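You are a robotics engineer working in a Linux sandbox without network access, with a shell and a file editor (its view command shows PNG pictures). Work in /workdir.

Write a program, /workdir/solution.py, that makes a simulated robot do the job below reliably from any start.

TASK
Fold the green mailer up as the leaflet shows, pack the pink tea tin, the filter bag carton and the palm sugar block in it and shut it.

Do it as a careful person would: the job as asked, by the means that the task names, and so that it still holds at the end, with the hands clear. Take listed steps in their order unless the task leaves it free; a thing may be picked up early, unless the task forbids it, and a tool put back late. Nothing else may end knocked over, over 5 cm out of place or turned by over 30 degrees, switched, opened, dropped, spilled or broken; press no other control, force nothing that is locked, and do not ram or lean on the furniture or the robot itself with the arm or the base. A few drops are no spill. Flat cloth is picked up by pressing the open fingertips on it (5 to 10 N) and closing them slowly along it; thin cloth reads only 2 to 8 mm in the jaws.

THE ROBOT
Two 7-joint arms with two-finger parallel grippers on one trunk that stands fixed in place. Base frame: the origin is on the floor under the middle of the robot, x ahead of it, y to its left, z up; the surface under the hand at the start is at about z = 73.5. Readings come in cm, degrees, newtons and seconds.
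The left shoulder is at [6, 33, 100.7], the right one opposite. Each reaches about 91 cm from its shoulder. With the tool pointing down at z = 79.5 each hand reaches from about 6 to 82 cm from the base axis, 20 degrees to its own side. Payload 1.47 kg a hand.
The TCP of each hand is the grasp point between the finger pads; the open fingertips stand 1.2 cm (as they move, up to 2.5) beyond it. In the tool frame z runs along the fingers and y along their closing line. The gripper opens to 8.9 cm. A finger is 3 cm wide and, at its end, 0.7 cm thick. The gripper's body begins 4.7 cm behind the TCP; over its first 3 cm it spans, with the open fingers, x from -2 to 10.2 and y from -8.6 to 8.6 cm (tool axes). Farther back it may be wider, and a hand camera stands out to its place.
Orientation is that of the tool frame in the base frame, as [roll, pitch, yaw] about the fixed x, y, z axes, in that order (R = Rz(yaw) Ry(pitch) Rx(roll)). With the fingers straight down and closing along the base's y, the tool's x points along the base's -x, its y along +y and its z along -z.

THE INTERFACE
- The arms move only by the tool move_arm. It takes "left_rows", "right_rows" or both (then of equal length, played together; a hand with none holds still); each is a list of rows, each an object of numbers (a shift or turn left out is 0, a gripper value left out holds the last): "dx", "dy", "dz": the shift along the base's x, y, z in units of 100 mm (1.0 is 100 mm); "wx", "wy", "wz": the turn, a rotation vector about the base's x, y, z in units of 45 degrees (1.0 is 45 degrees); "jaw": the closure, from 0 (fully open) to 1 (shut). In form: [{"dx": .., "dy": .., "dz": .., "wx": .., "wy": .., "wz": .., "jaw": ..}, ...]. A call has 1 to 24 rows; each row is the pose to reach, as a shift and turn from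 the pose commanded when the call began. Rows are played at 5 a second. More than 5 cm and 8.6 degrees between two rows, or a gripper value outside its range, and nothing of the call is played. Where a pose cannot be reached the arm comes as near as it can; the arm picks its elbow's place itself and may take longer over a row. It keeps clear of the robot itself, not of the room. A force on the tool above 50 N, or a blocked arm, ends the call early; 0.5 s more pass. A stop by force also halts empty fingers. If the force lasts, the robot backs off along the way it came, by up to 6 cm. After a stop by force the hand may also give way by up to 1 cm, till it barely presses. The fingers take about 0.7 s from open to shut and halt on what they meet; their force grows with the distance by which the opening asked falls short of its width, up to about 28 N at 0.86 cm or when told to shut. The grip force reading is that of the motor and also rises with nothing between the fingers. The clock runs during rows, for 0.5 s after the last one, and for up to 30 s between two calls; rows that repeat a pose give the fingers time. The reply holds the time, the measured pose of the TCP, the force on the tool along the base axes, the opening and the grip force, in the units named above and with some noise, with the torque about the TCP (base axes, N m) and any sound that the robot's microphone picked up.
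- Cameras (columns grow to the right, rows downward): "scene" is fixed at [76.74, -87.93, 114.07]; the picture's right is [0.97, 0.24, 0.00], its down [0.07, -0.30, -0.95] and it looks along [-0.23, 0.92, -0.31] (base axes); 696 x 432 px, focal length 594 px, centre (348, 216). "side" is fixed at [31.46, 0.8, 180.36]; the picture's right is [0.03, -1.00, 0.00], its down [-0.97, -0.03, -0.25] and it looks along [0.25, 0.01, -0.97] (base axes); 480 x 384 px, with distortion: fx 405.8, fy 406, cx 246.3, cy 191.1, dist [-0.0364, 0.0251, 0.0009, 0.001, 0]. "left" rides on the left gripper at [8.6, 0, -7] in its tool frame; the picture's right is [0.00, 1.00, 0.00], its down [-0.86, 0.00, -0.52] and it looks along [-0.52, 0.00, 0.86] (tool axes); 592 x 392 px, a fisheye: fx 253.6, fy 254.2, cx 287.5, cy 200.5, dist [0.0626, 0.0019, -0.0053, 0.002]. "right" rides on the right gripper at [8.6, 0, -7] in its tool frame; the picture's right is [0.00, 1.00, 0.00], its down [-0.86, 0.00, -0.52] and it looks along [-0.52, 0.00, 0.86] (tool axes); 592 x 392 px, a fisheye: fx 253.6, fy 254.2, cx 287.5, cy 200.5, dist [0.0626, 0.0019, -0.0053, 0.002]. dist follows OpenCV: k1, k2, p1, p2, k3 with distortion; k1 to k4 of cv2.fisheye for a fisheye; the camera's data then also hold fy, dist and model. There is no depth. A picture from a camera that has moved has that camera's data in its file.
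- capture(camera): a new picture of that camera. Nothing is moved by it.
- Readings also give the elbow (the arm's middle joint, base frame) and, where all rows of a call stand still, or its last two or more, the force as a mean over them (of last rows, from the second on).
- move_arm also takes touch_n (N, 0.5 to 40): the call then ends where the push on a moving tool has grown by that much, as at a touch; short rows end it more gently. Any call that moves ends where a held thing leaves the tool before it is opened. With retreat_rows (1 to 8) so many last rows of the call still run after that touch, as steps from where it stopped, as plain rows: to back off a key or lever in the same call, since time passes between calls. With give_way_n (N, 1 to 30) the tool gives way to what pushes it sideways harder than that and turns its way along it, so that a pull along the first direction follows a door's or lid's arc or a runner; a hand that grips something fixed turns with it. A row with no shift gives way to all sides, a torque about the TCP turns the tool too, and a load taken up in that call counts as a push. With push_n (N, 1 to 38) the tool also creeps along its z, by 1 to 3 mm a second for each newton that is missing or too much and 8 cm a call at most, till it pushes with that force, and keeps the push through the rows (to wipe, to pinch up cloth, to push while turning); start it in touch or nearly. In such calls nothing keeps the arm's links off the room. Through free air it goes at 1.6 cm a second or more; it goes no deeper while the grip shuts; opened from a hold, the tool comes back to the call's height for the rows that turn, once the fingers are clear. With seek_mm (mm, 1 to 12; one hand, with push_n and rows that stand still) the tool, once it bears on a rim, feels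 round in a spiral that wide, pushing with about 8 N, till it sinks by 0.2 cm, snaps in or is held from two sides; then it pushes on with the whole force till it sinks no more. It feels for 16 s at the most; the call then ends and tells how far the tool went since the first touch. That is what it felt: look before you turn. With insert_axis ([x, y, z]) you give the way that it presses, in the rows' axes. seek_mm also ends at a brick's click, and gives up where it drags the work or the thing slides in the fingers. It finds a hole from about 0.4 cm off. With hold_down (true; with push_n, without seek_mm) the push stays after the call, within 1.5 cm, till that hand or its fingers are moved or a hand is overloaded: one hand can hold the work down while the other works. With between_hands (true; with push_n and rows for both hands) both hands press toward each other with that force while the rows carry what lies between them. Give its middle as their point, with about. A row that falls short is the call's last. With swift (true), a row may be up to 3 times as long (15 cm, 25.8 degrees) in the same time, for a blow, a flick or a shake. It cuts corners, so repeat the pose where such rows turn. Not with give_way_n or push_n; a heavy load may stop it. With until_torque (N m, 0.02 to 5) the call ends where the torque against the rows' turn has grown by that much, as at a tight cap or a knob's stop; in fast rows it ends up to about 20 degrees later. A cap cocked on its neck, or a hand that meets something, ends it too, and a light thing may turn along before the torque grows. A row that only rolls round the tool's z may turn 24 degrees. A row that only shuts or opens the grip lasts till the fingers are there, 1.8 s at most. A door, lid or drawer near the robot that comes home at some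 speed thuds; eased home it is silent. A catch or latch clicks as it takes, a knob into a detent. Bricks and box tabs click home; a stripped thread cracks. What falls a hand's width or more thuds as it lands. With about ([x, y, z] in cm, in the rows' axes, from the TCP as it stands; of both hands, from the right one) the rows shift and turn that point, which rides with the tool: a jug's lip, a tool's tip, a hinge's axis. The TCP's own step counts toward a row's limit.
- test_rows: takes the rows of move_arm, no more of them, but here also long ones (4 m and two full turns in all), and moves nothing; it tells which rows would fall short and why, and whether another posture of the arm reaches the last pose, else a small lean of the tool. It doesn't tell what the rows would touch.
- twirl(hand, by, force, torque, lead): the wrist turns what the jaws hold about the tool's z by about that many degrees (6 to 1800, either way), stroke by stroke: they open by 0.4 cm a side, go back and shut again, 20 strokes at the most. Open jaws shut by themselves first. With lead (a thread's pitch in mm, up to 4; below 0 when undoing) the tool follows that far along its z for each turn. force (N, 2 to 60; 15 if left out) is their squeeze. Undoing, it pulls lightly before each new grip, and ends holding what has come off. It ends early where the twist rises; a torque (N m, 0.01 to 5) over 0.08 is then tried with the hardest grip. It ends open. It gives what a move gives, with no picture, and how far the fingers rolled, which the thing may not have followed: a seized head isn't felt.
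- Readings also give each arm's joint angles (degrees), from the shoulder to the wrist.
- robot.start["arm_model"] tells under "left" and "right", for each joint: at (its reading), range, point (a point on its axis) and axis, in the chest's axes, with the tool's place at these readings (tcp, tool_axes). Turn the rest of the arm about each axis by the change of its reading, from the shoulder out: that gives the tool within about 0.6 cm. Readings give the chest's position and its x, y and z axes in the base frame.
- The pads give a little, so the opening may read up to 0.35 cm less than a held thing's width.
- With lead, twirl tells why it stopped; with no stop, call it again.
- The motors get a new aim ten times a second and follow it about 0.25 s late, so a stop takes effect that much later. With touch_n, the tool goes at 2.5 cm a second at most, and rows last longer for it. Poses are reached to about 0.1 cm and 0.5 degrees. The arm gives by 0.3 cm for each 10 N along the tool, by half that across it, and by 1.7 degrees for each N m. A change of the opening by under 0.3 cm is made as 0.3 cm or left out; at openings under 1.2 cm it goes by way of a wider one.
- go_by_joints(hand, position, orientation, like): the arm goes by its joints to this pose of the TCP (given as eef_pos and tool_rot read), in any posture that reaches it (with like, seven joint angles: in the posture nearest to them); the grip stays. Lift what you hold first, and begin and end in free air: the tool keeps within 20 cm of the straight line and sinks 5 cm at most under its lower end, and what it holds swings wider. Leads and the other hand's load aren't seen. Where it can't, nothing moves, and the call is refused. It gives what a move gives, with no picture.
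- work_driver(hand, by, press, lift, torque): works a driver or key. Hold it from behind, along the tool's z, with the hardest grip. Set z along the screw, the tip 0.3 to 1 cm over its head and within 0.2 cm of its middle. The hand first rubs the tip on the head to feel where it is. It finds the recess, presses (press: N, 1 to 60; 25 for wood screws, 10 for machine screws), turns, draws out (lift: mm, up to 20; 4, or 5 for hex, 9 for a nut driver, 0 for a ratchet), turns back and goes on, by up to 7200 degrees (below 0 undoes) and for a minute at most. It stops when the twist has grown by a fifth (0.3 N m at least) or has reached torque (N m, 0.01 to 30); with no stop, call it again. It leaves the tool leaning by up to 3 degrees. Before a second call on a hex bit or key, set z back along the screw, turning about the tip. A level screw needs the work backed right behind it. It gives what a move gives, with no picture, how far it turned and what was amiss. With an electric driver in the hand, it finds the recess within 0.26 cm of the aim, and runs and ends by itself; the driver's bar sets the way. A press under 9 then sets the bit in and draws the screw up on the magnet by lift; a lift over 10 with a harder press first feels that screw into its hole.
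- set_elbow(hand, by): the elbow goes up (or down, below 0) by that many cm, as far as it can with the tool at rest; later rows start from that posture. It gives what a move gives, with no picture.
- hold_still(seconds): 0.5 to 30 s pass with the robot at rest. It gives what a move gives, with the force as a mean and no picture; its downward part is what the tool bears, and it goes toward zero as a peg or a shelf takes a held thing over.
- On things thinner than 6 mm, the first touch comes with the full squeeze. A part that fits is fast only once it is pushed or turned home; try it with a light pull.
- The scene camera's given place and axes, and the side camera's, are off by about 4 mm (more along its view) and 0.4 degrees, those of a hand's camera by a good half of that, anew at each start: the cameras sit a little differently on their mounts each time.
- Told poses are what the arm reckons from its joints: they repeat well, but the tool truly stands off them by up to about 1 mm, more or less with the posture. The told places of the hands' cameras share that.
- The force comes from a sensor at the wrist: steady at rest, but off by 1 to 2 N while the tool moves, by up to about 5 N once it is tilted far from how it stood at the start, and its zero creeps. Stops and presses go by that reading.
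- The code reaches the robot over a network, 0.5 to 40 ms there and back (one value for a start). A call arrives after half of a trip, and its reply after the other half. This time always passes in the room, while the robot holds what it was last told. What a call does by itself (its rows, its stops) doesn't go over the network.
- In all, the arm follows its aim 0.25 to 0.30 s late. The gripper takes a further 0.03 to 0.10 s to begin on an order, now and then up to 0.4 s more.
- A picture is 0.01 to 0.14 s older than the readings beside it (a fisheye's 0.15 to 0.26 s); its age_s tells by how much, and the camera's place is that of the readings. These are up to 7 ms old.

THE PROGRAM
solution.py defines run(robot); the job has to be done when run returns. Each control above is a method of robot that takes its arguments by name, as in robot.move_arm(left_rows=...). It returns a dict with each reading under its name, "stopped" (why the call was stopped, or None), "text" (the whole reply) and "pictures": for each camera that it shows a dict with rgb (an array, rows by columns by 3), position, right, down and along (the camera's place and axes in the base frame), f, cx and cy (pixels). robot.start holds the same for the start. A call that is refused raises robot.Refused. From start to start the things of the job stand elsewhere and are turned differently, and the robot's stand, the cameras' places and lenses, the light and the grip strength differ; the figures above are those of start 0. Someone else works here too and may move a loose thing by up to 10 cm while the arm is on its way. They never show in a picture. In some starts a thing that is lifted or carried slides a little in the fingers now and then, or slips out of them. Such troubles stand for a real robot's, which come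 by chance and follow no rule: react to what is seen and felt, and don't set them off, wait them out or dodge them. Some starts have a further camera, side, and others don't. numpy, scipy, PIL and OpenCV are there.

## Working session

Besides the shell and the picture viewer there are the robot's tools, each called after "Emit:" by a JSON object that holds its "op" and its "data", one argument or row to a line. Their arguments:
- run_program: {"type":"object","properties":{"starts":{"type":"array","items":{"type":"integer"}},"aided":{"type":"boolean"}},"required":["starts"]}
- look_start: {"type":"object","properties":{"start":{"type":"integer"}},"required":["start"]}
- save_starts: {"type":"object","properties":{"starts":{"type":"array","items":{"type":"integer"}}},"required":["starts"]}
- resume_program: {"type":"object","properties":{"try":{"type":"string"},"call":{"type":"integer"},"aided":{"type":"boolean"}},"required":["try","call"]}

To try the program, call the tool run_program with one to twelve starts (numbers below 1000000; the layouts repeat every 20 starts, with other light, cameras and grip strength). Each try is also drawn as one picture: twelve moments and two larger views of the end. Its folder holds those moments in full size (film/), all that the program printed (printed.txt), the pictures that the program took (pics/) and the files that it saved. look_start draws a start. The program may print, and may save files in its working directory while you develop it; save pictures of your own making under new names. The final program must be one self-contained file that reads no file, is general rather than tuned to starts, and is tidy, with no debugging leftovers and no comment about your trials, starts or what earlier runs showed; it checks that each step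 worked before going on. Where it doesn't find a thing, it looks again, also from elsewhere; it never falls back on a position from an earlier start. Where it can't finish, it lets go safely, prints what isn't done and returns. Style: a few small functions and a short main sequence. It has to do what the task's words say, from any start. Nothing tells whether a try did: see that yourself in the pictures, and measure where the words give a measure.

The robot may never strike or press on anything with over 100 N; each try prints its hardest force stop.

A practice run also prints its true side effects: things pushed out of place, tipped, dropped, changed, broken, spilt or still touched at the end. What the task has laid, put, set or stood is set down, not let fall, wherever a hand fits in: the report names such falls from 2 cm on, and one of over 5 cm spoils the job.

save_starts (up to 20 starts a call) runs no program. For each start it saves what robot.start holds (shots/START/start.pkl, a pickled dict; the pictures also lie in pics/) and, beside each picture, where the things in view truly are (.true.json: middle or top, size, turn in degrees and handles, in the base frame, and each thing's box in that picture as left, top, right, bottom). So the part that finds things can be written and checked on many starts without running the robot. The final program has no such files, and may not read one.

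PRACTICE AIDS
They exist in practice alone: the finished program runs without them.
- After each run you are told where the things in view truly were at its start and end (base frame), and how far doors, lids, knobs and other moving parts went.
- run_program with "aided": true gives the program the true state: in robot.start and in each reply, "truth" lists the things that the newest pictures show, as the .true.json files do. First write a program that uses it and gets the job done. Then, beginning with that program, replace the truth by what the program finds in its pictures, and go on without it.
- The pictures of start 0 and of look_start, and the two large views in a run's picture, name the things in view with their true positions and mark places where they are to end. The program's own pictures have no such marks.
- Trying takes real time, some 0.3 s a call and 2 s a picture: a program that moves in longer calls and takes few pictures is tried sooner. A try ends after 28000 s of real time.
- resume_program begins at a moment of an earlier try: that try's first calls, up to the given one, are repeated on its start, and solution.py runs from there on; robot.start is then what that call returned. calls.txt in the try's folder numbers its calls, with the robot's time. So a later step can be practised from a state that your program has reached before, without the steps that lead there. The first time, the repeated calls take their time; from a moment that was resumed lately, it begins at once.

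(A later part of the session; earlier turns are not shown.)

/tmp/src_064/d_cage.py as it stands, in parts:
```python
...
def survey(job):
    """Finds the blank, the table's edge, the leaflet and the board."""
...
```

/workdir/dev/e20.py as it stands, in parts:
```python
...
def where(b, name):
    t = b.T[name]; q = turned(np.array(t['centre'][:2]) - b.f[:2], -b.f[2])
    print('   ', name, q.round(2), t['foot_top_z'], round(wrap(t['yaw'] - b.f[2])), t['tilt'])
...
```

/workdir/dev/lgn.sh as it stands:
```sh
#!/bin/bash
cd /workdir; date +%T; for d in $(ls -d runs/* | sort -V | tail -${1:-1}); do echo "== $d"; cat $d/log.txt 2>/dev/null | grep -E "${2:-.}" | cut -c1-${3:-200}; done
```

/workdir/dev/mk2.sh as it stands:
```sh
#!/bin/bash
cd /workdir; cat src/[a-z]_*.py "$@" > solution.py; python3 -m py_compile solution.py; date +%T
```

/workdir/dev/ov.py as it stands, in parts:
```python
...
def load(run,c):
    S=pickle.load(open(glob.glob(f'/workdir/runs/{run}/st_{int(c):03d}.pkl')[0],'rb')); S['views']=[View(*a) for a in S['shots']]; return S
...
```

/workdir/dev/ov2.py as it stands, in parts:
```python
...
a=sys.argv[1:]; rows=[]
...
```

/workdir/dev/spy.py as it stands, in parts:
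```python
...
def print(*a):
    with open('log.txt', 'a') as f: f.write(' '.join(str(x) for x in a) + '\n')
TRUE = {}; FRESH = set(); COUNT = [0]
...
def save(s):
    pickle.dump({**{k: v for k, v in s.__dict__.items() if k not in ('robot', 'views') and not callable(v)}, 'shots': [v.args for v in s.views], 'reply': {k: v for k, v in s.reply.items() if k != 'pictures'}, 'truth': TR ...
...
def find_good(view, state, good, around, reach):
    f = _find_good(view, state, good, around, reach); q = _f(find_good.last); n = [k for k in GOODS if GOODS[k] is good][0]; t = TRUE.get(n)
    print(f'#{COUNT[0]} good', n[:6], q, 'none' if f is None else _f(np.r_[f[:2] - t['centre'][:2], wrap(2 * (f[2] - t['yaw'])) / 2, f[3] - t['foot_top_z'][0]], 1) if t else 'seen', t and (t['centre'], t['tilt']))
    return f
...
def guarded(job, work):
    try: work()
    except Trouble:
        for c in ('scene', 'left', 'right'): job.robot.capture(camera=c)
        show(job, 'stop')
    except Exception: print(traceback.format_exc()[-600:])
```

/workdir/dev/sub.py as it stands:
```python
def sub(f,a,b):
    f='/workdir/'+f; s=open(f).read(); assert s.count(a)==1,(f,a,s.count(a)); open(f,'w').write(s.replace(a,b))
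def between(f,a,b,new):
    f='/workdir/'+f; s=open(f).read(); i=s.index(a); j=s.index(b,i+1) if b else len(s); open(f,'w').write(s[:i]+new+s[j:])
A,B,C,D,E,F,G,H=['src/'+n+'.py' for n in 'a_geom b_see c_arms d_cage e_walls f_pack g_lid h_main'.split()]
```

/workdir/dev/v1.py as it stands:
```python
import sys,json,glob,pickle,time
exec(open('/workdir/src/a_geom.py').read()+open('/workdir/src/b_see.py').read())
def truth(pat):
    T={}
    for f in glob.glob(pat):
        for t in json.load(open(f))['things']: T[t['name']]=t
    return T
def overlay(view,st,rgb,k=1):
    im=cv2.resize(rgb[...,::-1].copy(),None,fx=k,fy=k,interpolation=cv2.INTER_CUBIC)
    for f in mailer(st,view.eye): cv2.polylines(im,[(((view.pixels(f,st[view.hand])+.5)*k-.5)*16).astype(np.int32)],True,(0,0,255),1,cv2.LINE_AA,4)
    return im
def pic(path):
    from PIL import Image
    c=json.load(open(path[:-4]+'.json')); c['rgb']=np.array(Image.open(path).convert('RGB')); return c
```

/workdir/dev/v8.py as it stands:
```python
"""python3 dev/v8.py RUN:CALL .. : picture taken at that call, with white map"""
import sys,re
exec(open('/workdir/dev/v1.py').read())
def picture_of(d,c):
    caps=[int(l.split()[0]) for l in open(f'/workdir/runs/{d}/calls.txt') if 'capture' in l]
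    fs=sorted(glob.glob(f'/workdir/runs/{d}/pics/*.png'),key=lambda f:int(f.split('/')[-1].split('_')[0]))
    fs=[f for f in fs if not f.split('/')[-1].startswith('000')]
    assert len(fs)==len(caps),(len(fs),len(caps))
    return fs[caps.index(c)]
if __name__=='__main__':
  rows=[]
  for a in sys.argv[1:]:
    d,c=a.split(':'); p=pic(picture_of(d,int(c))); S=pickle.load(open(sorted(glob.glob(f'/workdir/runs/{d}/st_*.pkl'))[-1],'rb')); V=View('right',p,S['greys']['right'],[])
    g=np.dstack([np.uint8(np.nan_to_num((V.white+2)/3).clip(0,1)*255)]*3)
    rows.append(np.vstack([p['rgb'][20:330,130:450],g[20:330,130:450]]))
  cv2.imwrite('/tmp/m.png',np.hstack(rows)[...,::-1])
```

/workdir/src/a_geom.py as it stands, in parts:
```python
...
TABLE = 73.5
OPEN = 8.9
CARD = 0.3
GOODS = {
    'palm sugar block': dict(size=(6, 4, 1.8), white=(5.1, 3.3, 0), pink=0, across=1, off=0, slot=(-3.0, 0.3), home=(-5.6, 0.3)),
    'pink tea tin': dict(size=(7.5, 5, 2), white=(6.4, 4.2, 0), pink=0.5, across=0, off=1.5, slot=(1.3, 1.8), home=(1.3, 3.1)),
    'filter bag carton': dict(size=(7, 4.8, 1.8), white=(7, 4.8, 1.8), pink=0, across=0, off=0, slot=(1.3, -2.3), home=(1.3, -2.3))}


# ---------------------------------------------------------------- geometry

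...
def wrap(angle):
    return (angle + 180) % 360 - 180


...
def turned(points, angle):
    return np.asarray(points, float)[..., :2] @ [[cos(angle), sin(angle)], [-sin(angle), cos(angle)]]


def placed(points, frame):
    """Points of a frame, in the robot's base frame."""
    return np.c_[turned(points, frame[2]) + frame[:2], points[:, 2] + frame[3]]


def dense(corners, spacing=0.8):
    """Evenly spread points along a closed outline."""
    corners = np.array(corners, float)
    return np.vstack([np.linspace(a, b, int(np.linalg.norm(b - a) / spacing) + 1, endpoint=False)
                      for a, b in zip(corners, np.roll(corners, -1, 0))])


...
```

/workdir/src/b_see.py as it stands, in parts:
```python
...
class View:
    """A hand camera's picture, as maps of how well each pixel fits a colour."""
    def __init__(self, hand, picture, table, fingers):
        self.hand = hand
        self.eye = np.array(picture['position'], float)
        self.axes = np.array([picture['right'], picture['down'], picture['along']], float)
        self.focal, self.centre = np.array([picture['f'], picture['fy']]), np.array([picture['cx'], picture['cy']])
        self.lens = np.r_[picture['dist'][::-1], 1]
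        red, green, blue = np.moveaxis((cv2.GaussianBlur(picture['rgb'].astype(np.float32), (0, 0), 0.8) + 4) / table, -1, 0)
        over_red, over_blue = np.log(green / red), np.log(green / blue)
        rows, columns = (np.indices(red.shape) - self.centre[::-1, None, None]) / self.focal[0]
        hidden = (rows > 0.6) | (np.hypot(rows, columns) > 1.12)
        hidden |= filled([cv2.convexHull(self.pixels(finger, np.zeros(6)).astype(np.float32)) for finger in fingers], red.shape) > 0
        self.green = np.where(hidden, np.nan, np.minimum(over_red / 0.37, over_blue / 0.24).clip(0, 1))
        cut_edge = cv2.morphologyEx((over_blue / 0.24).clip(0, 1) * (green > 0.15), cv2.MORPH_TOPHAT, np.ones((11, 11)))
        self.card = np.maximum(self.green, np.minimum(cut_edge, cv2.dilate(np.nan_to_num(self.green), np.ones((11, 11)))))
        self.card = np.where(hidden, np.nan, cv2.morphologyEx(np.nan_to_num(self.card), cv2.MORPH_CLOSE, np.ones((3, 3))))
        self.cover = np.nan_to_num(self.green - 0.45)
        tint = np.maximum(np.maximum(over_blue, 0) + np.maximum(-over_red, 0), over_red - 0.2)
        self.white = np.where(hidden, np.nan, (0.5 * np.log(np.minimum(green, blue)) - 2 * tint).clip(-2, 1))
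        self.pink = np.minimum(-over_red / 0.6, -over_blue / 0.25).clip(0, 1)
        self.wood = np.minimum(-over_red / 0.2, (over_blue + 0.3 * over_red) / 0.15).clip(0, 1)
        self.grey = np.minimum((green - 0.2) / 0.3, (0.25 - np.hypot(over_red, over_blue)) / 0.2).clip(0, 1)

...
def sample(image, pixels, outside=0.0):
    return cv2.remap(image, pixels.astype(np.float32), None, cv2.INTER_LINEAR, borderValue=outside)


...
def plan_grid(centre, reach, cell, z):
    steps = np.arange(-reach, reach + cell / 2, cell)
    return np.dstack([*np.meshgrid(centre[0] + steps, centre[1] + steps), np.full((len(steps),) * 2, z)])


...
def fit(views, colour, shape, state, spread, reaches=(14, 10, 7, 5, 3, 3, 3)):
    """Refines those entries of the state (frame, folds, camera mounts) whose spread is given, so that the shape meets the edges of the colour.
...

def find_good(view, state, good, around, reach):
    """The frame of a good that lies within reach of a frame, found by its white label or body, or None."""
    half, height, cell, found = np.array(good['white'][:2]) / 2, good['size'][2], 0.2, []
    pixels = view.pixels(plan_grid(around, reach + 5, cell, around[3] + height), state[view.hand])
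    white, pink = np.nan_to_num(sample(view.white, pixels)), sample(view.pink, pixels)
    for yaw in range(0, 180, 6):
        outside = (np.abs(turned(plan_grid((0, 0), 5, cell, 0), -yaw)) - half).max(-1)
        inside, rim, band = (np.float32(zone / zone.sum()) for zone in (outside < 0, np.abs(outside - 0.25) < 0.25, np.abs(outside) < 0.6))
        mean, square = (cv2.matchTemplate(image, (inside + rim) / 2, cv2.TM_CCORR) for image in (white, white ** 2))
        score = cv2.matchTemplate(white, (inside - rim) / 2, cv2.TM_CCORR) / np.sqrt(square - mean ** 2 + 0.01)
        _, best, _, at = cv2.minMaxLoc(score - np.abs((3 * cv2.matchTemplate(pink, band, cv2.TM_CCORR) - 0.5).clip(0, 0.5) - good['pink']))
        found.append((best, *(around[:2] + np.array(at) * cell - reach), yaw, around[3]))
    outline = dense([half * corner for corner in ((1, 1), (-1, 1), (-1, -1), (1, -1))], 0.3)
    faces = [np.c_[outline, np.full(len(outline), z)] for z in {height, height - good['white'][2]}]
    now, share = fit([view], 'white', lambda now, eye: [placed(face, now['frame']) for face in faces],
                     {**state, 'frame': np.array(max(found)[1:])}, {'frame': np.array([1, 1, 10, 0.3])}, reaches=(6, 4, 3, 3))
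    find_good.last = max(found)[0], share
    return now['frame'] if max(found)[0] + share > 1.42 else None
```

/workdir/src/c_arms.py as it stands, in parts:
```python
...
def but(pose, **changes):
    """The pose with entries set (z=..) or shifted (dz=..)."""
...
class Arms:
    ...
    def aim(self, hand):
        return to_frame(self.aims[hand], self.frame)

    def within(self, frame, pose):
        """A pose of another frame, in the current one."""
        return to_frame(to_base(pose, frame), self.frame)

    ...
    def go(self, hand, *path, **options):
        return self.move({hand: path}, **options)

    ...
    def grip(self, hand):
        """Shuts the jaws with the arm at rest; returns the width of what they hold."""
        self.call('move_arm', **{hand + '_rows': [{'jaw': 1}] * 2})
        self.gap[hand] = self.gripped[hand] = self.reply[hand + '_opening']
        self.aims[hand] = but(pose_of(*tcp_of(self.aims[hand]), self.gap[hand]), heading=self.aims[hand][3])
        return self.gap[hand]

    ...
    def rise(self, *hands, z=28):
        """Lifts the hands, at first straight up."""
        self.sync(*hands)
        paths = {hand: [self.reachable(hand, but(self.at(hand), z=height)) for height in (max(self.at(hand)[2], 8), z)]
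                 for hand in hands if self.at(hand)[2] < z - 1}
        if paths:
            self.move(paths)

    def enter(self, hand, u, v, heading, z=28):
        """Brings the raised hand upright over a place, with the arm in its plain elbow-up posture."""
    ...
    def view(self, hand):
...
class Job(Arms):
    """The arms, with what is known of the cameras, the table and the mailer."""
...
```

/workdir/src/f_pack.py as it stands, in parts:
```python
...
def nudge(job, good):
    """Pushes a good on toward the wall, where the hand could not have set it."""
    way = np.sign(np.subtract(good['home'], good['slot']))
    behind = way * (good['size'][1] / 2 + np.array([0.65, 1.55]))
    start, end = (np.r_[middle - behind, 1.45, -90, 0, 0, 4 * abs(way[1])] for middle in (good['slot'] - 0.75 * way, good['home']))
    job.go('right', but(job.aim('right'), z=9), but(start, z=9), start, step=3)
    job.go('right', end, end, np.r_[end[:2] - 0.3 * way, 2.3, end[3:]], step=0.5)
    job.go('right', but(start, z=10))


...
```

View /tmp/m.png

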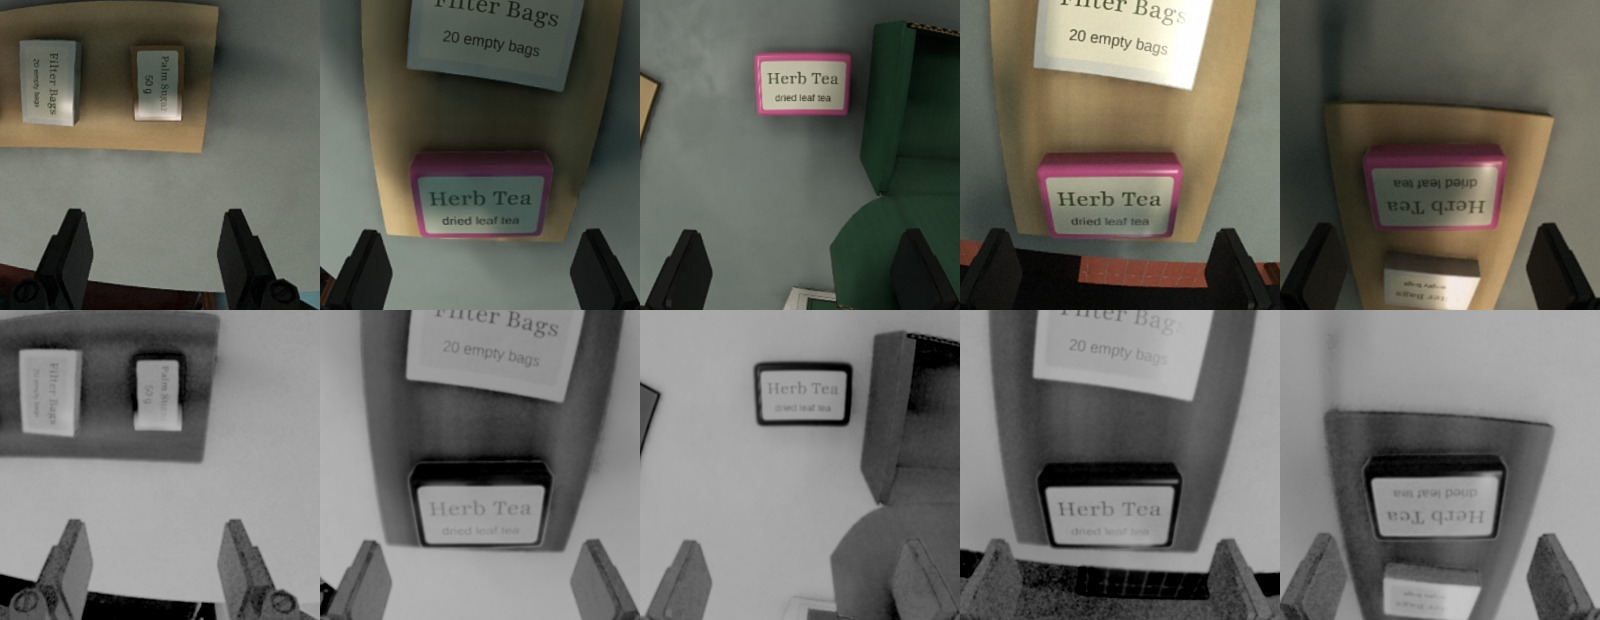

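```bash
cd /workdir; export OMP_NUM_THREADS=1; cat > dev/v9.py <<'E'
"""dataset of find_good calls of runs: python3 dev/v9.py GLOB"""
import sys,re,os
exec(open('/workdir/dev/v8.py').read().split("if __name__")[0])
def dataset(pat):
    out=[]
    for d in sorted(glob.glob('/workdir/runs/'+pat)):
        d=d.split('/')[-1]; S=pickle.load(open(sorted(glob.glob(f'/workdir/runs/{d}/st_*.pkl'))[-1],'rb'))
        for l in open(f'/workdir/runs/{d}/log.txt'):
            m=re.match(r'#(\d+) good (\w+).*\(\[(.*)\], (\d+)',l)
            if m:
                n=[k for k in GOODS if k.startswith(m[2])][0]; p=pic(picture_of(d,int(m[1]))); c=np.array(eval(m[3]))
                out.append((d,int(m[1]),n,c,p,S))
    return out
if __name__=='__main__':
    R={}
    for d,call,n,c,p,S in dataset(sys.argv[1]):
        g=GOODS[n]; V=View('right',p,S['greys']['right'],[]); z=c[2]-g['size'][2]/2
        if V.eye[2]-c[2]>24 or np.linalg.norm(V.eye[:2]-c[:2])>15: continue
        f=find_good(V,S['mounts'],g,np.r_[c[:2],0,z],2)
        if f is None: continue
        unit=dense([np.array(g['white'][:2])/2*k for k in ((1,1),(-1,1),(-1,-1),(1,-1))],.3)/g['white'][:2]
        st,q=fit([V],'white',lambda s,e:[placed(np.c_[unit*s['size'],np.full(len(unit),h)],s['frame']) for h in {g['size'][2],g['size'][2]-g['white'][2]}],{**S['mounts'],'frame':np.r_[f[:3],z],'size':np.array(g['white'][:2],float)},{'frame':np.array([1,1,5,0]),'size':np.array([1,1.])},(6,4,3,3,3))
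        R.setdefault(n,[]).append([*st['size'],q,V.eye[2]-c[2]])
    for n in R:
        A=np.array(R[n])
        for sel in (A[:,3]<17,A[:,3]>=17): print(n,sel.sum(),np.median(A[sel],0).round(2),A[sel].std(0).round(2))
E
python3 dev/v9.py '065*'
```

```text
palm sugar block 8 [ 5.27  3.12  0.91 13.2 ] [0.05 0.03 0.   0.06]
palm sugar block 8 [ 5.37  3.13  0.82 21.16] [0.11 0.04 0.03 0.04]
pink tea tin 9 [ 6.51  3.85  0.93 12.24] [0.03 0.02 0.01 0.08]
pink tea tin 14 [ 6.58  3.85  0.92 20.26] [0.06 0.04 0.   0.34]
filter bag carton 9 [ 6.97  4.7   0.86 12.34] [0.05 0.07 0.06 0.12]
filter bag carton 9 [ 7.    4.75  0.92 20.36] [0.04 0.04 0.   0.07]
```

```bash
cd /workdir; export OMP_NUM_THREADS=1; python3 - <<'E'
exec(open('dev/sub.py').read())
sub(A,"white=(5.1, 3.3, 0)","white=(5.25, 3.1, 0)"); sub(A,"white=(6.4, 4.2, 0)","white=(6.55, 3.85, 0)"); sub(A,"white=(7, 4.8, 1.8)","white=(7, 4.75, 1.8)")
sub(A,"home=(-5.6, 0.3)","home=(-5.55, 0.3)"); sub(A,"slot=(1.3, 1.8), home=(1.3, 3.1)","slot=(1.4, 1.8), home=(1.4, 3.1)"); sub(A,"slot=(1.3, -2.3), home=(1.3, -2.3)","slot=(1.4, -2.3), home=(1.4, -2.3)")
sub(F,"np.array([0.65, 1.55])","np.array([0.95, 1.55])")
E
cat > dev/f3.py <<'E'
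def run(robot):
    job = Job(robot); job.share = 0
    def looks(name):
        t = TRUE[name]; f = np.r_[t['centre'][:2], 0, 73.5]
        for u, v, z, h in ((0, 6, 28, -90), (-10, 12, 28, -90), (0, 5, 13, -90), (0, 0.5, 6, -90), (4, 0, 13, 0)):
            p = job.within(f, np.array([u, v, z, h, 0, 0, OPEN]))
            job.go('right', p, p)
            find_good(job.view('right'), job.mounts, GOODS[name], f + [1, 1, 0, 0.45], 8)
        job.rise('right')
    def work():
        survey(job)
        job.frame = np.array([0, 0, 0, 73.5]); job.enter('left', 40, 40, 90)
        for name, good in GOODS.items():
            for lean, tip in ((0, 0), (-45, 72)):
                job.rise('right'); job.view('right'); t = TRUE[name]
                f = np.r_[t['centre'][:2], t['yaw'] + 90 * good['across'], t['foot_top_z'][0]]
                f[2] = wrap(2 * f[2]) / 2
                g = job.within(f, np.array([0, 0, 0.7 if not lean else 1.3, -90, 0, -lean, OPEN]))
                job.enter('right', *g[[0, 1, 3]]); job.go('right', but(g, dz=8), g, step=2); job.grip('right')
                job.go('right', but(job.aim('right'), z=8))
                p = np.array([SPOT[0] + 11 * list(GOODS).index(name), SPOT[1], 8, -90, 0, -tip, job.gap['right']])
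                job.go('right', p, but(p, z=1.0 if not tip else 6.5), step=2)
                job.go('right', *[but(job.aim('right'), gap=OPEN)] * 3); job.go('right', but(job.aim('right'), z=14), but(p, z=20, lean_v=0, gap=OPEN))
                job.view('right'); job.call('capture', camera='scene'); looks(name)
        save(job)
    SPOT = (40, -33)
    guarded(job, work); save(job)
E
dev/mk2.sh dev/spy.py dev/f3.py; python3 - <<'E'
import json; L=json.load(open('/workdir/dev/layouts.json')); print(L['4'],L['10'],L['7'])
E
```

```text
18:55:54
{'near': 28.0, 'far': 76.5, 'board': -4.502372614815526, 'frame': [42.5, 24.2, -121.0, 73.5], 'bd': [[30.078317565234116, -5.915443433375012], [57.04131500360761, -4.502372614815526], [30.75868499639239, -18.89762738518447], [57.72168243476588, -17.48455656662499]]} {'near': 24.5, 'far': 74.0, 'board': 2.9327274297566746, 'frame': [44.9, 34.2, -133.0, 73.5], 'bd': [[69.40624009109337, -1.7260559143322283], [59.730305453370256, -26.932727429756675], [57.269694546629744, 2.9327274297566746], [47.593759908906634, -22.27394408566777]]} {'near': 27.5, 'far': 82.5, 'board': -9.5244734259929, 'frame': [44.1, 19.6, -127.0, 73.5], 'bd': [[37.994519401288564, -12.346741934219544], [64.84661057623194, -9.5244734259929], [39.35338942376806, -25.275526574007095], [66.20548059871143, -22.453258065780453]]}
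```

```bash
cd /workdir; sed -i 's/SPOT = (40, -33)/SPOT = (42, -35)/' dev/f3.py; dev/mk2.sh dev/spy.py dev/f3.py
```

```text
18:56:02
```

Emit:
{"op": "run_program", "data": {
  "starts": [64,67],
  "aided": true
}}

```text
start 64: the program ran to its end; ended at 62 s after 42 calls; force stops 0; side effects: order sugar on the floor; order sugar was dropped, not set down; picture: runs/066_start64/film.png
truly, at the start (base frame, cm): green mailer middle [42.5, 24.2, 73.6], turned -121.0 degrees; pink tea tin middle [34.9, -12.1, 75.4], turned -83.0 degrees; green mailer inside top [42.8, 24.0, 73.8], turned -121.0 degrees; filter bag carton middle [43.9, -11.7, 75.3], turned -92.0 degrees; palm sugar block middle [52.9, -11.3, 75.3], turned -84.0 degrees; order board middle [43.9, -11.7, 73.9], turned -87.0 degrees; green mailer left outer wall middle [48.9, 35.0, 73.6], turned to -0.0 degrees (shut 90.0, open 0.0); green mailer left wall top middle [50.7, 37.9, 73.6], turned to 0.0 degrees (shut 90.0, open 0.0); green mailer left back ear middle [56.1, 29.6, 73.6], turned to 0.0 degrees (shut 90.0, open 0.0); green mailer left inner wall middle [52.5, 40.9, 73.6], turned to 0.0 degrees (shut 90.0, open 0.0); green mailer left front ear middle [40.8, 38.8, 73.6], turned to -0.0 degrees (shut 90.0, open 0.0); green mailer back wall middle [50.2, 19.6, 73.6], turned to -0.0 degrees (shut 90.0, open 0.0); green mailer front wall middle [34.8, 28.9, 73.6], turned to 0.0 degrees (shut 90.0, open 0.0); green mailer left lid wing middle [63.3, 24.0, 73.6], turned to 0.0 degrees (shut 90.0, open 0.0); green mailer right lid wing middle [52.5, 5.9, 73.6], turned to 0.0 degrees (shut 90.0, open 0.0); green mailer lid middle [57.9, 15.0, 73.6], turned to -0.0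 degrees (shut 90.0, open 0.0)
truly, at the end (base frame, cm): green mailer middle [42.5, 24.2, 73.6], turned -121.0 degrees; pink tea tin middle [35.9, -12.0, 75.4], turned -83.0 degrees; green mailer inside top [42.8, 24.0, 73.8], turned -121.0 degrees; filter bag carton middle [44.9, -11.5, 75.3], turned -92.0 degrees; palm sugar block middle [20.3, -49.9, 0.9], turned -7.0 degrees; green mailer left front ear middle [40.8, 38.8, 73.6], turned to -0.0 degrees (shut 90.0, open 0.0); green mailer left outer wall middle [48.9, 35.0, 73.6], turned to -0.0 degrees (shut 90.0, open 0.0); green mailer left wall top middle [50.7, 37.9, 73.6], turned to 0.0 degrees (shut 90.0, open 0.0); green mailer front wall middle [34.8, 28.9, 73.6], turned to 0.0 degrees (shut 90.0, open 0.0); green mailer left inner wall middle [52.5, 40.9, 73.6], turned to 0.0 degrees (shut 90.0, open 0.0); green mailer left back ear middle [56.1, 29.6, 73.6], turned to 0.0 degrees (shut 90.0, open 0.0); green mailer back wall middle [50.2, 19.6, 73.6], turned to -0.0 degrees (shut 90.0, open 0.0); green mailer right front ear middle [28.8, 18.9, 73.6], turned to -0.0 degrees (shut 90.0, open 0.0); green mailer right outer wall middle [36.0, 13.5, 73.6], turned to -0.0 degrees (shut 90.0, open 0.0); green mailer left lid wing middle [63.3, 24.0, 73.6], turned to 0.0 degrees (shut 90.0, open 0.0); green mailer right wall top middle [34.2, 10.6, 73.6], turned to 0.0 degrees (shut 90.0, open 0.0)
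truly, parts that move: green mailer left outer wall turns from 90 (shut) to 0 (open) degrees: -0 at the start, -0 to -0 on the way, -0 at the end; green mailer left wall top turns from 90 (shut) to 0 (open) degrees: 0 at the start, 0 to 0 on the way, 0 at the end; green mailer left back ear turns from 90 (shut) to 0 (open) degrees: 0 at the start, 0 to 0 on the way, 0 at the end; green mailer left inner wall turns from 90 (shut) to 0 (open) degrees: 0 at the start, 0 to 0 on the way, 0 at the end; green mailer left front ear turns from 90 (shut) to 0 (open) degrees: -0 at the start, -0 to -0 on the way, -0 at the end; green mailer back wall turns from 90 (shut) to 0 (open) degrees: -0 at the start, -0 to -0 on the way, -0 at the end; green mailer front wall turns from 90 (shut) to 0 (open) degrees: 0 at the start, 0 to 0 on the way, 0 at the end; green mailer left lid wing turns from 90 (shut) to 0 (open) degrees: 0 at the start, 0 to 0 on the way, 0 at the end

start 67: the program ran to its end; ended at 189 s after 134 calls; force stops 0; side effects: order bags was dropped, not set down; order sugar was dropped, not set down; filter bag carton was let fall 6 cm into its place; palm sugar block was let fall 6 cm into its place; picture: runs/066_start67/film.png
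truly, at the start (base frame, cm): green mailer middle [44.1, 19.6, 73.6], turned -127.0 degrees; pink tea tin middle [43.1, -18.3, 75.4], turned -80.0 degrees; green mailer inside top [44.4, 19.4, 73.8], turned -127.0 degrees; filter bag carton middle [52.1, -17.4, 75.3], turned -89.0 degrees; palm sugar block middle [61.0, -16.5, 75.3], turned -81.0 degrees; order board middle [52.1, -17.4, 73.9], turned -84.0 degrees; green mailer left outer wall middle [51.7, 29.5, 73.6], turned to -0.0 degrees (shut 90.0, open 0.0); green mailer front wall middle [36.9, 25.1, 73.6], turned to 0.0 degrees (shut 90.0, open 0.0); green mailer left front ear middle [44.1, 34.3, 73.6], turned to -0.0 degrees (shut 90.0, open 0.0); green mailer left wall top middle [53.8, 32.3, 73.6], turned to 0.0 degrees (shut 90.0, open 0.0); green mailer right lid wing middle [52.0, 0.3, 73.6], turned to 0.0 degrees (shut 90.0, open 0.0); green mailer back wall middle [51.3, 14.1, 73.6], turned to -0.0 degrees (shut 90.0, open 0.0); green mailer left back ear middle [58.2, 23.4, 73.6], turned to 0.0 degrees (shut 90.0, open 0.0); green mailer left inner wall middle [55.9, 35.0, 73.6], turned to 0.0 degrees (shut 90.0, open 0.0); green mailer right outer wall middle [36.5, 9.7, 73.6], turned to -0.0 degrees (shut 90.0, open 0.0); green mailer right front ear middle [29.9, 15.8, 73.6], turned to -0.0 degrees (shut 90.0, open 0.0)
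truly, at the end (base frame, cm): green mailer middle [44.1, 19.6, 73.6], turned -127.0 degrees; pink tea tin middle [51.9, -37.5, 74.5], turned -1.0 degrees; green mailer inside top [44.4, 19.4, 73.8], turned -127.0 degrees; filter bag carton middle [63.1, -36.9, 74.4], turned -3.0 degrees; palm sugar block middle [42.0, -37.7, 74.4], turned 90.0 degrees; green mailer left front ear middle [44.1, 34.3, 73.6], turned to -0.0 degrees (shut 90.0, open 0.0); green mailer front wall middle [36.9, 25.1, 73.6], turned to 0.0 degrees (shut 90.0, open 0.0); green mailer left outer wall middle [51.7, 29.5, 73.6], turned to -0.0 degrees (shut 90.0, open 0.0); green mailer left wall top middle [53.8, 32.3, 73.6], turned to 0.0 degrees (shut 90.0, open 0.0); green mailer left inner wall middle [55.9, 35.0, 73.6], turned to 0.0 degrees (shut 90.0, open 0.0); order board middle [52.8, -17.3, 73.9], turned -85.0 degrees; green mailer left back ear middle [58.2, 23.4, 73.6], turned to 0.0 degrees (shut 90.0, open 0.0); green mailer right front ear middle [29.9, 15.8, 73.6], turned to -0.0 degrees (shut 90.0, open 0.0); green mailer back wall middle [51.3, 14.1, 73.6], turned to -0.0 degrees (shut 90.0, open 0.0); green mailer right outer wall middle [36.5, 9.7, 73.6], turned to -0.0 degrees (shut 90.0, open 0.0); green mailer right wall top middle [34.4, 6.9, 73.6], turned to 0.0 degrees (shut 90.0, open 0.0)
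truly, parts that move: green mailer left outer wall turns from 90 (shut) to 0 (open) degrees: -0 at the start, -0 to -0 on the way, -0 at the end; green mailer front wall turns from 90 (shut) to 0 (open) degrees: 0 at the start, 0 to 0 on the way, 0 at the end; green mailer left front ear turns from 90 (shut) to 0 (open) degrees: -0 at the start, -0 to -0 on the way, -0 at the end; green mailer left wall top turns from 90 (shut) to 0 (open) degrees: 0 at the start, 0 to 0 on the way, 0 at the end; green mailer right lid wing turns from 90 (shut) to 0 (open) degrees: 0 at the start, 0 to 0 on the way, 0 at the end; green mailer back wall turns from 90 (shut) to 0 (open) degrees: -0 at the start, -0 to -0 on the way, -0 at the end; green mailer left back ear turns from 90 (shut) to 0 (open) degrees: 0 at the start, 0 to 0 on the way, 0 at the end; green mailer left inner wall turns from 90 (shut) to 0 (open) degrees: 0 at the start, 0 to 0 on the way, 0 at the end
```

```bash
cd /workdir; dev/lgn.sh 2 . 100
```

```text
18:58:21
== runs/066_start64
#4 11s overview [42.4,24.3,-121.2] q0.97 err[-0.02,-0.17 -0.2]
#17 good palm s 0.83,0.84 -0.1,-0.1,-0.3,0.4 ([41.9, -32.4, 74.4], 0)
#19 good palm s 0.79,0.84 -0.5,-0.1,-2.5,0.6 ([41.9, -32.4, 74.4], 0)
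#21 good palm s 0.79,0.90 0.1,-0.1,-0.5,0.2 ([41.9, -32.4, 74.4], 0)
#23 good palm s 0.71,0.91 0.1,-0.1,-0.6,0.1 ([41.9, -32.4, 74.4], 0)
#25 good palm s 0.74,0.87 0.3,0.0,-0.4,0.3 ([41.9, -32.4, 74.4], 0)
   ! 33 move_arm heard: thud
#38 good palm s 0.56,0.43 none ([20.3, -49.9, 0.9], 180)
   TROUBLE 39 out of reach, : row 2 (row 2: the arm would meet the robot's body; short by 1.0 cm and
#39 62s stop L[40.03,39.99,27.98] F[0.3,0.2,-0.1] R[14.52,-40.39,28.03] F[-0.3,-0.2,-0.4]
== runs/066_start67
#5 12s overview [43.9,19.7,-127.2] q0.98 err[0.03,-0.17 -0.2]
#18 good palm s 0.81,0.84 -0.1,0.2,-0.1,0.4 ([42.0, -32.7, 74.4], 0)
#20 good palm s 0.77,0.82 -0.5,0.3,-2.1,0.5 ([42.0, -32.7, 74.4], 0)
#22 good palm s 0.69,0.89 -0.0,0.2,-0.1,0.0 ([42.0, -32.7, 74.4], 0)
#24 good palm s 0.64,0.91 -0.1,0.1,-0.4,-0.2 ([42.0, -32.7, 74.4], 0)
#26 good palm s 0.61,0.87 0.2,-0.0,-0.0,0.1 ([42.0, -32.7, 74.4], 0)
#39 good palm s 0.46,0.28 none ([42.0, -37.7, 74.4], 180)
#41 good palm s 0.40,0.27 none ([42.0, -37.7, 74.4], 180)
#43 good palm s 0.48,0.30 none ([42.0, -37.7, 74.4], 180)
#45 good palm s 0.48,0.30 none ([42.0, -37.7, 74.4], 180)
#47 good palm s 0.49,0.28 none ([42.0, -37.7, 74.4], 180)
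#61 good pink t 0.90,0.86 -0.1,0.2,0.2,0.3 ([53.0, -35.2, 74.5], 0)
#63 good pink t 0.88,0.86 -0.4,0.3,0.4,0.4 ([53.0, -35.2, 74.5], 0)
#65 good pink t 0.79,0.91 -0.2,0.2,0.1,-0.1 ([53.0, -35.2, 74.5], 0)
#67 good pink t 0.61,0.93 -0.2,0.2,-0.0,-0.3 ([53.0, -35.2, 74.5], 0)
#69 good pink t 0.77,0.89 0.2,0.0,-0.0,0.0 ([53.0, -35.2, 74.5], 0)
#82 good pink t 0.29,0.17 none ([51.9, -37.5, 74.5], 180)
#84 good pink t 0.30,0.18 none ([51.9, -37.5, 74.5], 180)
#86 good pink t 0.28,0.32 none ([51.9, -37.5, 74.5], 180)
#88 good pink t 0.22,0.11 none ([51.9, -37.5, 74.5], 180)
#90 good pink t 0.36,0.24 none ([51.9, -37.5, 74.5], 180)
#104 good filter 0.50,0.35 none ([64.1, -35.1, 74.4], 0)
#106 good filter 0.58,0.49 none ([64.1, -35.1, 74.4], 0)
#108 good filter 0.35,0.26 none ([64.1, -35.1, 74.4], 0)
#110 good filter 0.44,0.28 none ([64.1, -35.1, 74.4], 0)
#112 good filter 0.44,0.18 none ([64.1, -35.1, 74.4], 0)
#125 good filter 0.67,0.05 none ([63.1, -36.9, 74.4], 180)
#127 good filter 0.66,0.50 none ([63.1, -36.9, 74.4], 180)
#129 good filter 0.62,0.02 none ([63.1, -36.9, 74.4], 180)
#131 good filter 0.58,0.08 none ([63.1, -36.9, 74.4], 180)
#133 good filter 0.64,0.21 none ([63.1, -36.9, 74.4], 180)
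```

```bash
cd /workdir; python3 dev/v8.py 066_start67:43 066_start67:86 066_start67:104 066_start67:108 066_start67:129
```

```text
(no output)
```

View /tmp/m.png

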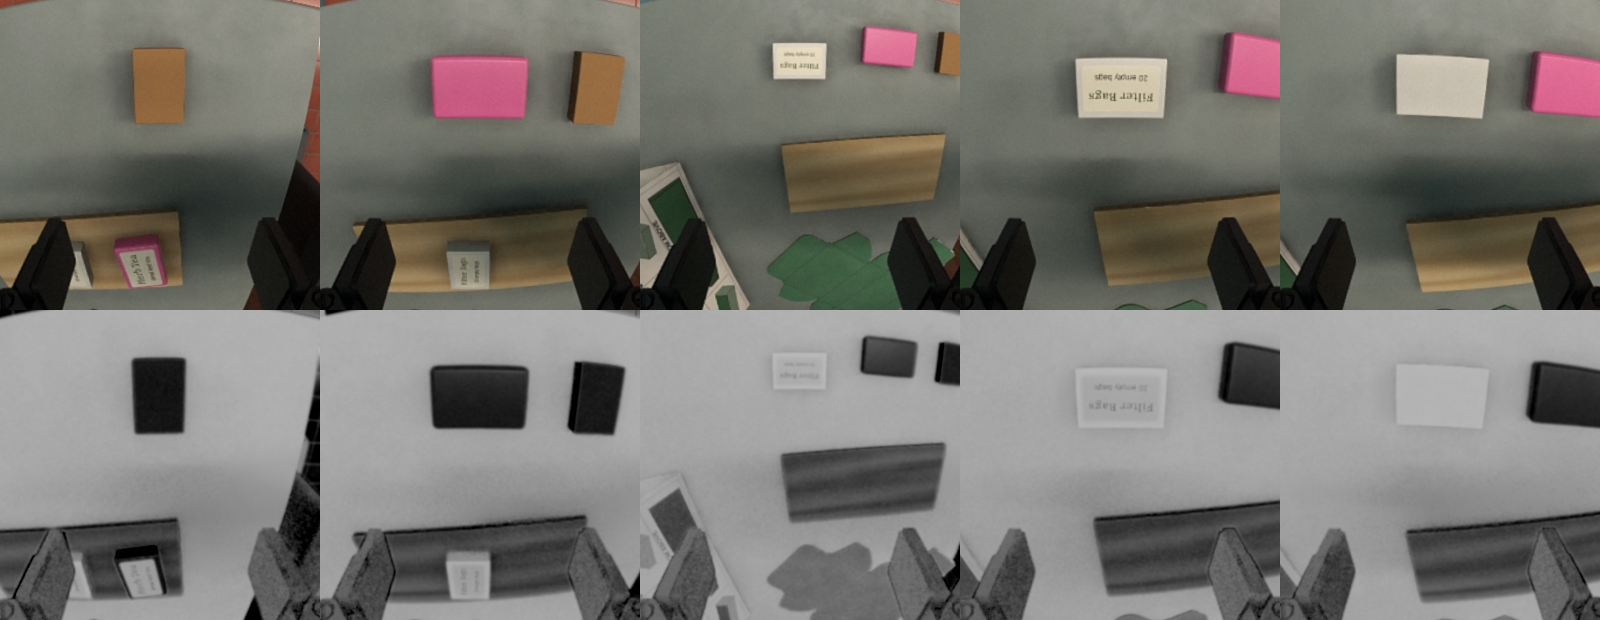

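```bash
cd /workdir; export OMP_NUM_THREADS=1; python3 - <<'E'
exec(open('dev/sub.py').read())
between(A,"GOODS = {","\n\n\n# ---","""GOODS = {
    'palm sugar block': dict(size=(6, 4, 1.8), looks=dict(white=(5.25, 3.1, 0), wood=(6, 4, 1.8)),
                             across=1, off=0, slot=(-3.0, 0.3), home=(-5.55, 0.3)),
    'pink tea tin': dict(size=(7.5, 5, 2), looks=dict(white=(6.55, 3.85, 0), pink=(7.4, 4.9, 2)),
                         across=0, off=1.5, slot=(1.4, 1.8), home=(1.4, 3.1)),
    'filter bag carton': dict(size=(7, 4.8, 1.8), looks=dict(white=(7, 4.75, 1.8), bright=(7, 4.8, 0)),
                              across=0, off=0, slot=(1.4, -2.3), home=(1.4, -2.3))}""")
sub(B,"        self.pink = ","        self.bright = np.where(hidden, np.nan, np.log(green).clip(-2, 2))\n        self.pink = ")
between(B,"def find_good(","",'''def match_good(view, mounts, good, colour, around, reach):
    """How well a good is matched by one of its colours, within reach of a frame and at that frame's height; and where."""
    (*sides, depth), height, cell, found = good['looks'][colour], good['size'][2], 0.2, []
    pixels = view.pixels(plan_grid(around, reach + 5, cell, around[3] + height), mounts[view.hand])
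    plan, pink = np.nan_to_num(sample(getattr(view, colour), pixels)), sample(view.pink, pixels)
    for yaw in range(0, 180, 6):
        outside = (np.abs(turned(plan_grid((0, 0), 5, cell, 0), -yaw)) - np.divide(sides, 2)).max(-1)
        inside, rim, band = (np.float32(zone / zone.sum()) for zone in (outside < 0, np.abs(outside - 0.25) < 0.25, np.abs(outside) < 0.6))
        mean, square = (cv2.matchTemplate(image, (inside + rim) / 2, cv2.TM_CCORR) for image in (plan, plan ** 2))
        score = cv2.matchTemplate(plan, (inside - rim) / 2, cv2.TM_CCORR) / np.sqrt(square - mean ** 2 + 0.01)
        edged_pink = (6 * cv2.matchTemplate(pink, band, cv2.TM_CCORR) - 1).clip(0, 1)
        _, best, _, at = cv2.minMaxLoc(score - np.abs(edged_pink - ('pink' in good['looks'])) / 2)
        found.append((best, *(around[:2] + np.array(at) * cell - reach), yaw, around[3]))
    outline = dense(np.array([(1, 1), (-1, 1), (-1, -1), (1, -1)]) * sides / 2, 0.3)
    faces = [np.c_[outline, np.full(len(outline), z)] for z in {height, height - depth}]
    now, share = fit([view], colour, lambda now, eye: [placed(face, now['frame']) for face in faces],
                     {**mounts, 'frame': np.array(max(found)[1:])}, {'frame': np.array([1, 1, 10, 0.3])}, reaches=(6, 4, 3, 3))
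    return max(found)[0] + share, now['frame']


def find_good(view, mounts, good, around, reach, heights=(0, BOARD)):
    """The frame of a good that lies within reach of a point, at one of the heights over the table, or None."""
    for colour in good['looks']:
        score, frame = max((match_good(view, mounts, good, colour, np.r_[around[:2], 0, TABLE + z], reach) for z in heights), key=lambda match: match[0])
        find_good.last = (*getattr(find_good, 'last', ()), score)[-1 - (colour != 'white'):]
        if score > 1.42:
            return frame
''')
sub(A,"CARD = 0.3\n","CARD = 0.3\nBOARD = 0.9\n")
E
cat > dev/v10.py <<'E'
"""find_good on the logged calls of runs"""
exec(open('/workdir/dev/v9.py').read().split("if __name__")[0])
from multiprocessing import Pool
def one(a):
    d,call,n,c,p,S=a; g=GOODS[n]; V=View('right',p,S['greys']['right'],[]); z=c[2]-g['size'][2]/2
    far=V.eye[2]-c[2]>26; inbox=abs(z-73.8)<.12
    f=find_good(V,S['mounts'],g,c+[1,-1,0],24 if far and not inbox else 5,*([(CARD,2.2)] if inbox else []))
    return d[-2:],call,n[:4],round(V.eye[2]-c[2]),round(z-73.5,1),np.round(find_good.last,2).tolist(),None if f is None else np.r_[f[:2]-c[:2],f[3]-z].round(2).tolist()
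if __name__=='__main__':
    cv2.setNumThreads(1); R=Pool(2).map(one,dataset(sys.argv[1]))
    ok=[r for r in R if r[-1]]; E=np.array([r[-1] for r in ok]); print(len(R),len(ok),'rms',np.sqrt((E**2).mean(0)).round(2))
    for r in R:
        if r[-1] is None or np.abs(r[-1]).max()>.5 or r[-2][-1]<1.52 or len(sys.argv)>2: print(*r)
E
python3 dev/v10.py '065*'; python3 dev/v10.py '066*67' all | awk '{printf "%s ;  ", $0; if (NR%2) print ""}'
cat > dev/v11.py <<'E'
"""the held good in the confirm views of put"""
import sys,re
exec(open('/workdir/dev/v1.py').read()+open('/workdir/src/c_arms.py').read())
for d in sorted(glob.glob('/workdir/runs/'+sys.argv[1])):
    o=d[-2:]
    for f in sorted(glob.glob(d+'/st_*.pkl')):
        S=pickle.load(open(f,'rb'))
        if S['taken_from'] is None: continue
        r=S['reply']; n=min(GOODS,key=lambda n:abs(GOODS[n]['size'][GOODS[n]['across']]-r['right_opening']-.15)); g=GOODS[n]; t=S['truth'][n]; a=S['aims']['right']
        hf=np.r_[a[:2],a[3]+90,0]; rel=turned(np.array(t['centre'][:2])-a[:2],-hf[2])
        if a[2]>82.5: continue
        V=View(*S['shots'][-1]); z=a[2]-.7
        F=find_good(V,S['mounts'],g,a[:2]+turned([0,g['off']],hf[2]),2,(z-73.5,))
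        o+=f" | {n[:2]} true {rel[0]:.1f} {rel[1]-g['off']:.1f} {t['foot_top_z'][0]-z:.1f} t{t['tilt']} s{find_good.last[-1]:.2f} "+('none' if F is None else ' '.join(f'{x:.1f}' for x in (*turned(F[:2]-t['centre'][:2],-hf[2]),F[3]-t['foot_top_z'][0])))
    print(o)
E
python3 dev/v11.py '065*'
```

```text
40 | pa true -0.0 -0.0 -0.2 t1 s0.81 none | pi true -0.0 0.0 0.5 t0 s0.45 none | fi true -0.0 -0.0 0.7 t0 s1.03 none
41 | pa true 0.1 -0.0 0.6 t0 s0.57 none
42 | pa true -0.0 -0.0 0.6 t0 s0.84 none | pi true 0.1 -0.0 0.6 t0 s0.51 none | fi true -0.1 -0.0 0.6 t0 s0.90 none
44 | pa true -0.0 0.0 0.6 t0 s0.48 none | pi true -0.1 0.1 0.5 t0 s0.68 none | fi true 0.1 0.0 0.7 t0 s0.81 none
45 | pa true 0.1 -0.0 0.6 t0 s0.75 none | pi true -0.0 0.2 0.5 t0 s0.66 none | fi true -0.0 0.1 0.7 t0 s0.91 none
46 | pa true -0.1 0.1 0.3 t0 s0.90 none | pi true 0.0 -0.0 0.3 t0 s1.42 -0.0 0.1 0.0 | fi true 0.1 -0.3 0.5 t0 s0.68 none
47 | pa true 0.1 -0.1 0.2 t1 s0.76 none | pi true 0.1 0.1 0.2 t1 s1.46 -0.1 0.2 -0.1 | fi true 0.0 -0.2 0.2 t1 s0.66 none
48 | pa true 0.1 0.2 0.3 t0 s0.88 none | pi true 0.1 -0.2 0.4 t0 s1.44 -0.1 -0.2 -0.0 | fi true 0.0 0.1 0.6 t0 s0.96 noneTraceback (most recent call last):
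  File "/workdir/dev/v10.py", line 2, in <module>
    exec(open('/workdir/dev/v9.py').read().split("if __name__")[0])
    ~~~~^^^^^^^^^^^^^^^^^^^^^^^^^^^^^^^^^^^^^^^^^^^^^^^^^^^^^^^^^^^
  File "<string>", line 3
    exec(open('/workdir/dev/v8.py').read().split("
                                                 ^
SyntaxError: unterminated string literal (detected at line 3)
Traceback (most recent call last):
  File "/workdir/dev/v10.py", line 2, in <module>
    exec(open('/workdir/dev/v9.py').read().split("if __name__")[0])
    ~~~~^^^^^^^^^^^^^^^^^^^^^^^^^^^^^^^^^^^^^^^^^^^^^^^^^^^^^^^^^^^
  File "<string>", line 3
    exec(open('/workdir/dev/v8.py').read().split("
                                                 ^
SyntaxError: unterminated string literal (detected at line 3)
```

```bash
cd /workdir; export OMP_NUM_THREADS=1; sed -i 's/.split("if __name__")\[0\])/.rsplit("if __name"+"__",1)[0])/' dev/v9.py dev/v10.py; sed -i "s/z=a\[2\]-.7/z=t['foot_top_z'][0]/; s/s{find_good.last\[-1\]:.2f}/s{max(find_good.last):.2f}/" dev/v11.py
python3 dev/v10.py '065*'; python3 dev/v10.py '066*67' all | awk '{printf "%s ;  ", $0; if (NR%2) print ""}'; python3 dev/v11.py '065*' | sed 's/true[^t]*t[0-9]//g'
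```

```text
126 126 rms [0.14 0.15 0.48]
40 319 pink 35 0.3 [1.78] [-0.09, -0.26, 1.75]
40 352 filt 34 0.3 [1.8] [-0.09, -0.19, 1.77]
41 286 pink 35 0.0 [1.73] [0.04, -0.0, 0.83]
41 289 pink 36 0.0 [1.57] [0.17, -0.65, 0.87]
41 291 pink 36 0.0 [1.77] [0.15, -0.37, 0.81]
41 342 pink 34 0.0 [1.69] [-0.15, 0.32, 0.9]
41 351 pink 35 0.0 [1.66] [0.21, -0.81, 0.88]
42 305 filt 35 0.3 [1.75] [-0.18, -0.04, 1.58]
44 299 filt 12 0.9 [1.6] [-1.21, -0.4, -0.09]
44 339 filt 35 0.3 [1.75] [-0.23, -0.11, 1.62]
45 302 filt 35 0.3 [1.79] [-0.14, 0.03, 1.7]
46 287 filt 35 0.3 [1.73] [-0.02, -0.1, 1.81]
47 318 filt 35 0.3 [1.78] [-0.02, -0.01, 1.74]
48 273 filt 35 0.3 [1.76] [-0.27, -0.01, 1.86]
30 30 rms [0.25 0.2  0.49] ;  
67 18 palm 35 0.0 [1.68] [-0.07, 0.21, -0.04] ;  67 20 palm 35 0.0 [1.57] [-0.6, 0.32, 0.9] ;  
67 22 palm 20 0.0 [1.69] [-0.04, 0.2, -0.19] ;  67 24 palm 13 0.0 [1.68] [-0.15, 0.14, -0.27] ;  
67 26 palm 20 0.0 [1.58] [0.05, -0.01, -0.17] ;  67 39 palm 35 0.0 [1.03, 1.85] [-0.14, 0.16, 0.73] ;  
67 41 palm 35 0.0 [0.95, 1.78] [-0.44, 0.39, 0.74] ;  67 43 palm 20 0.0 [0.8, 1.88] [-0.11, 0.09, -0.26] ;  
67 45 palm 13 0.0 [0.68, 1.76] [-0.15, 0.15, -0.41] ;  67 47 palm 20 0.0 [0.77, 1.65] [-0.1, -0.07, -0.33] ;  
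67 61 pink 35 0.0 [1.78] [-0.06, 0.24, -0.07] ;  67 63 pink 35 0.0 [1.75] [-0.55, 0.37, 0.79] ;  
67 65 pink 20 0.0 [1.77] [-0.17, 0.22, -0.32] ;  67 67 pink 13 0.0 [1.7] [-0.17, 0.19, -0.31] ;  
67 69 pink 20 0.0 [1.73] [-0.02, 0.03, -0.26] ;  67 82 pink 35 0.0 [0.47, 1.84] [-0.06, 0.11, 0.74] ;  
67 84 pink 35 0.0 [0.48, 1.83] [-0.34, 0.39, 0.75] ;  67 86 pink 20 0.0 [0.63, 1.89] [-0.15, 0.11, -0.38] ;  
67 88 pink 13 0.0 [0.58, 1.47] [-0.2, 0.05, -0.53] ;  67 90 pink 20 0.0 [0.6, 1.76] [0.08, -0.05, -0.39] ;  
67 104 filt 35 0.0 [1.22, 1.77] [-0.15, 0.16, 0.65] ;  67 106 filt 35 0.0 [1.08, 1.74] [-0.51, 0.33, 0.65] ;  
67 108 filt 20 0.0 [0.41, 1.79] [-0.31, 0.15, -0.51] ;  67 110 filt 13 0.0 [0.73, 1.48] [-0.16, 0.13, -0.33] ;  
67 112 filt 20 0.0 [0.69, 1.69] [-0.04, -0.03, -0.33] ;  67 125 filt 35 0.0 [0.72, 1.76] [-0.14, 0.14, -0.1] ;  
67 127 filt 35 0.0 [1.18, 1.73] [-0.43, 0.35, 0.66] ;  67 129 filt 20 0.0 [0.69, 1.77] [-0.25, 0.11, -0.45] ;  
67 131 filt 13 0.0 [0.82, 1.52] [-0.24, 0.09, -0.41] ;  67 133 filt 20 0.0 [0.91, 1.58] [-0.04, -0.01, -0.29] ;  
40 | pa  s0.83 none | pi  s1.42 none | fi  s0.86 none
41 | pa  s0.84 none
42 | pa  s0.74 none | pi  s1.44 -0.1 0.0 0.1 | fi  s0.76 none
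44 | pa  s0.69 none | pi  s1.37 none | fi  s0.52 none
45 | pa  s0.72 none | pi  s1.44 -0.1 -0.0 0.1 | fi  s0.51 none
46 | pa  s0.91 none | pi  s1.40 none | fi  s0.53 none
47 | pa  s0.77 none | pi  s1.45 -0.1 0.1 -0.1 | fi  s0.57 none
48 | pa  s0.81 none | pi  s1.44 -0.1 -0.2 0.0 | fi  s0.66 none
```

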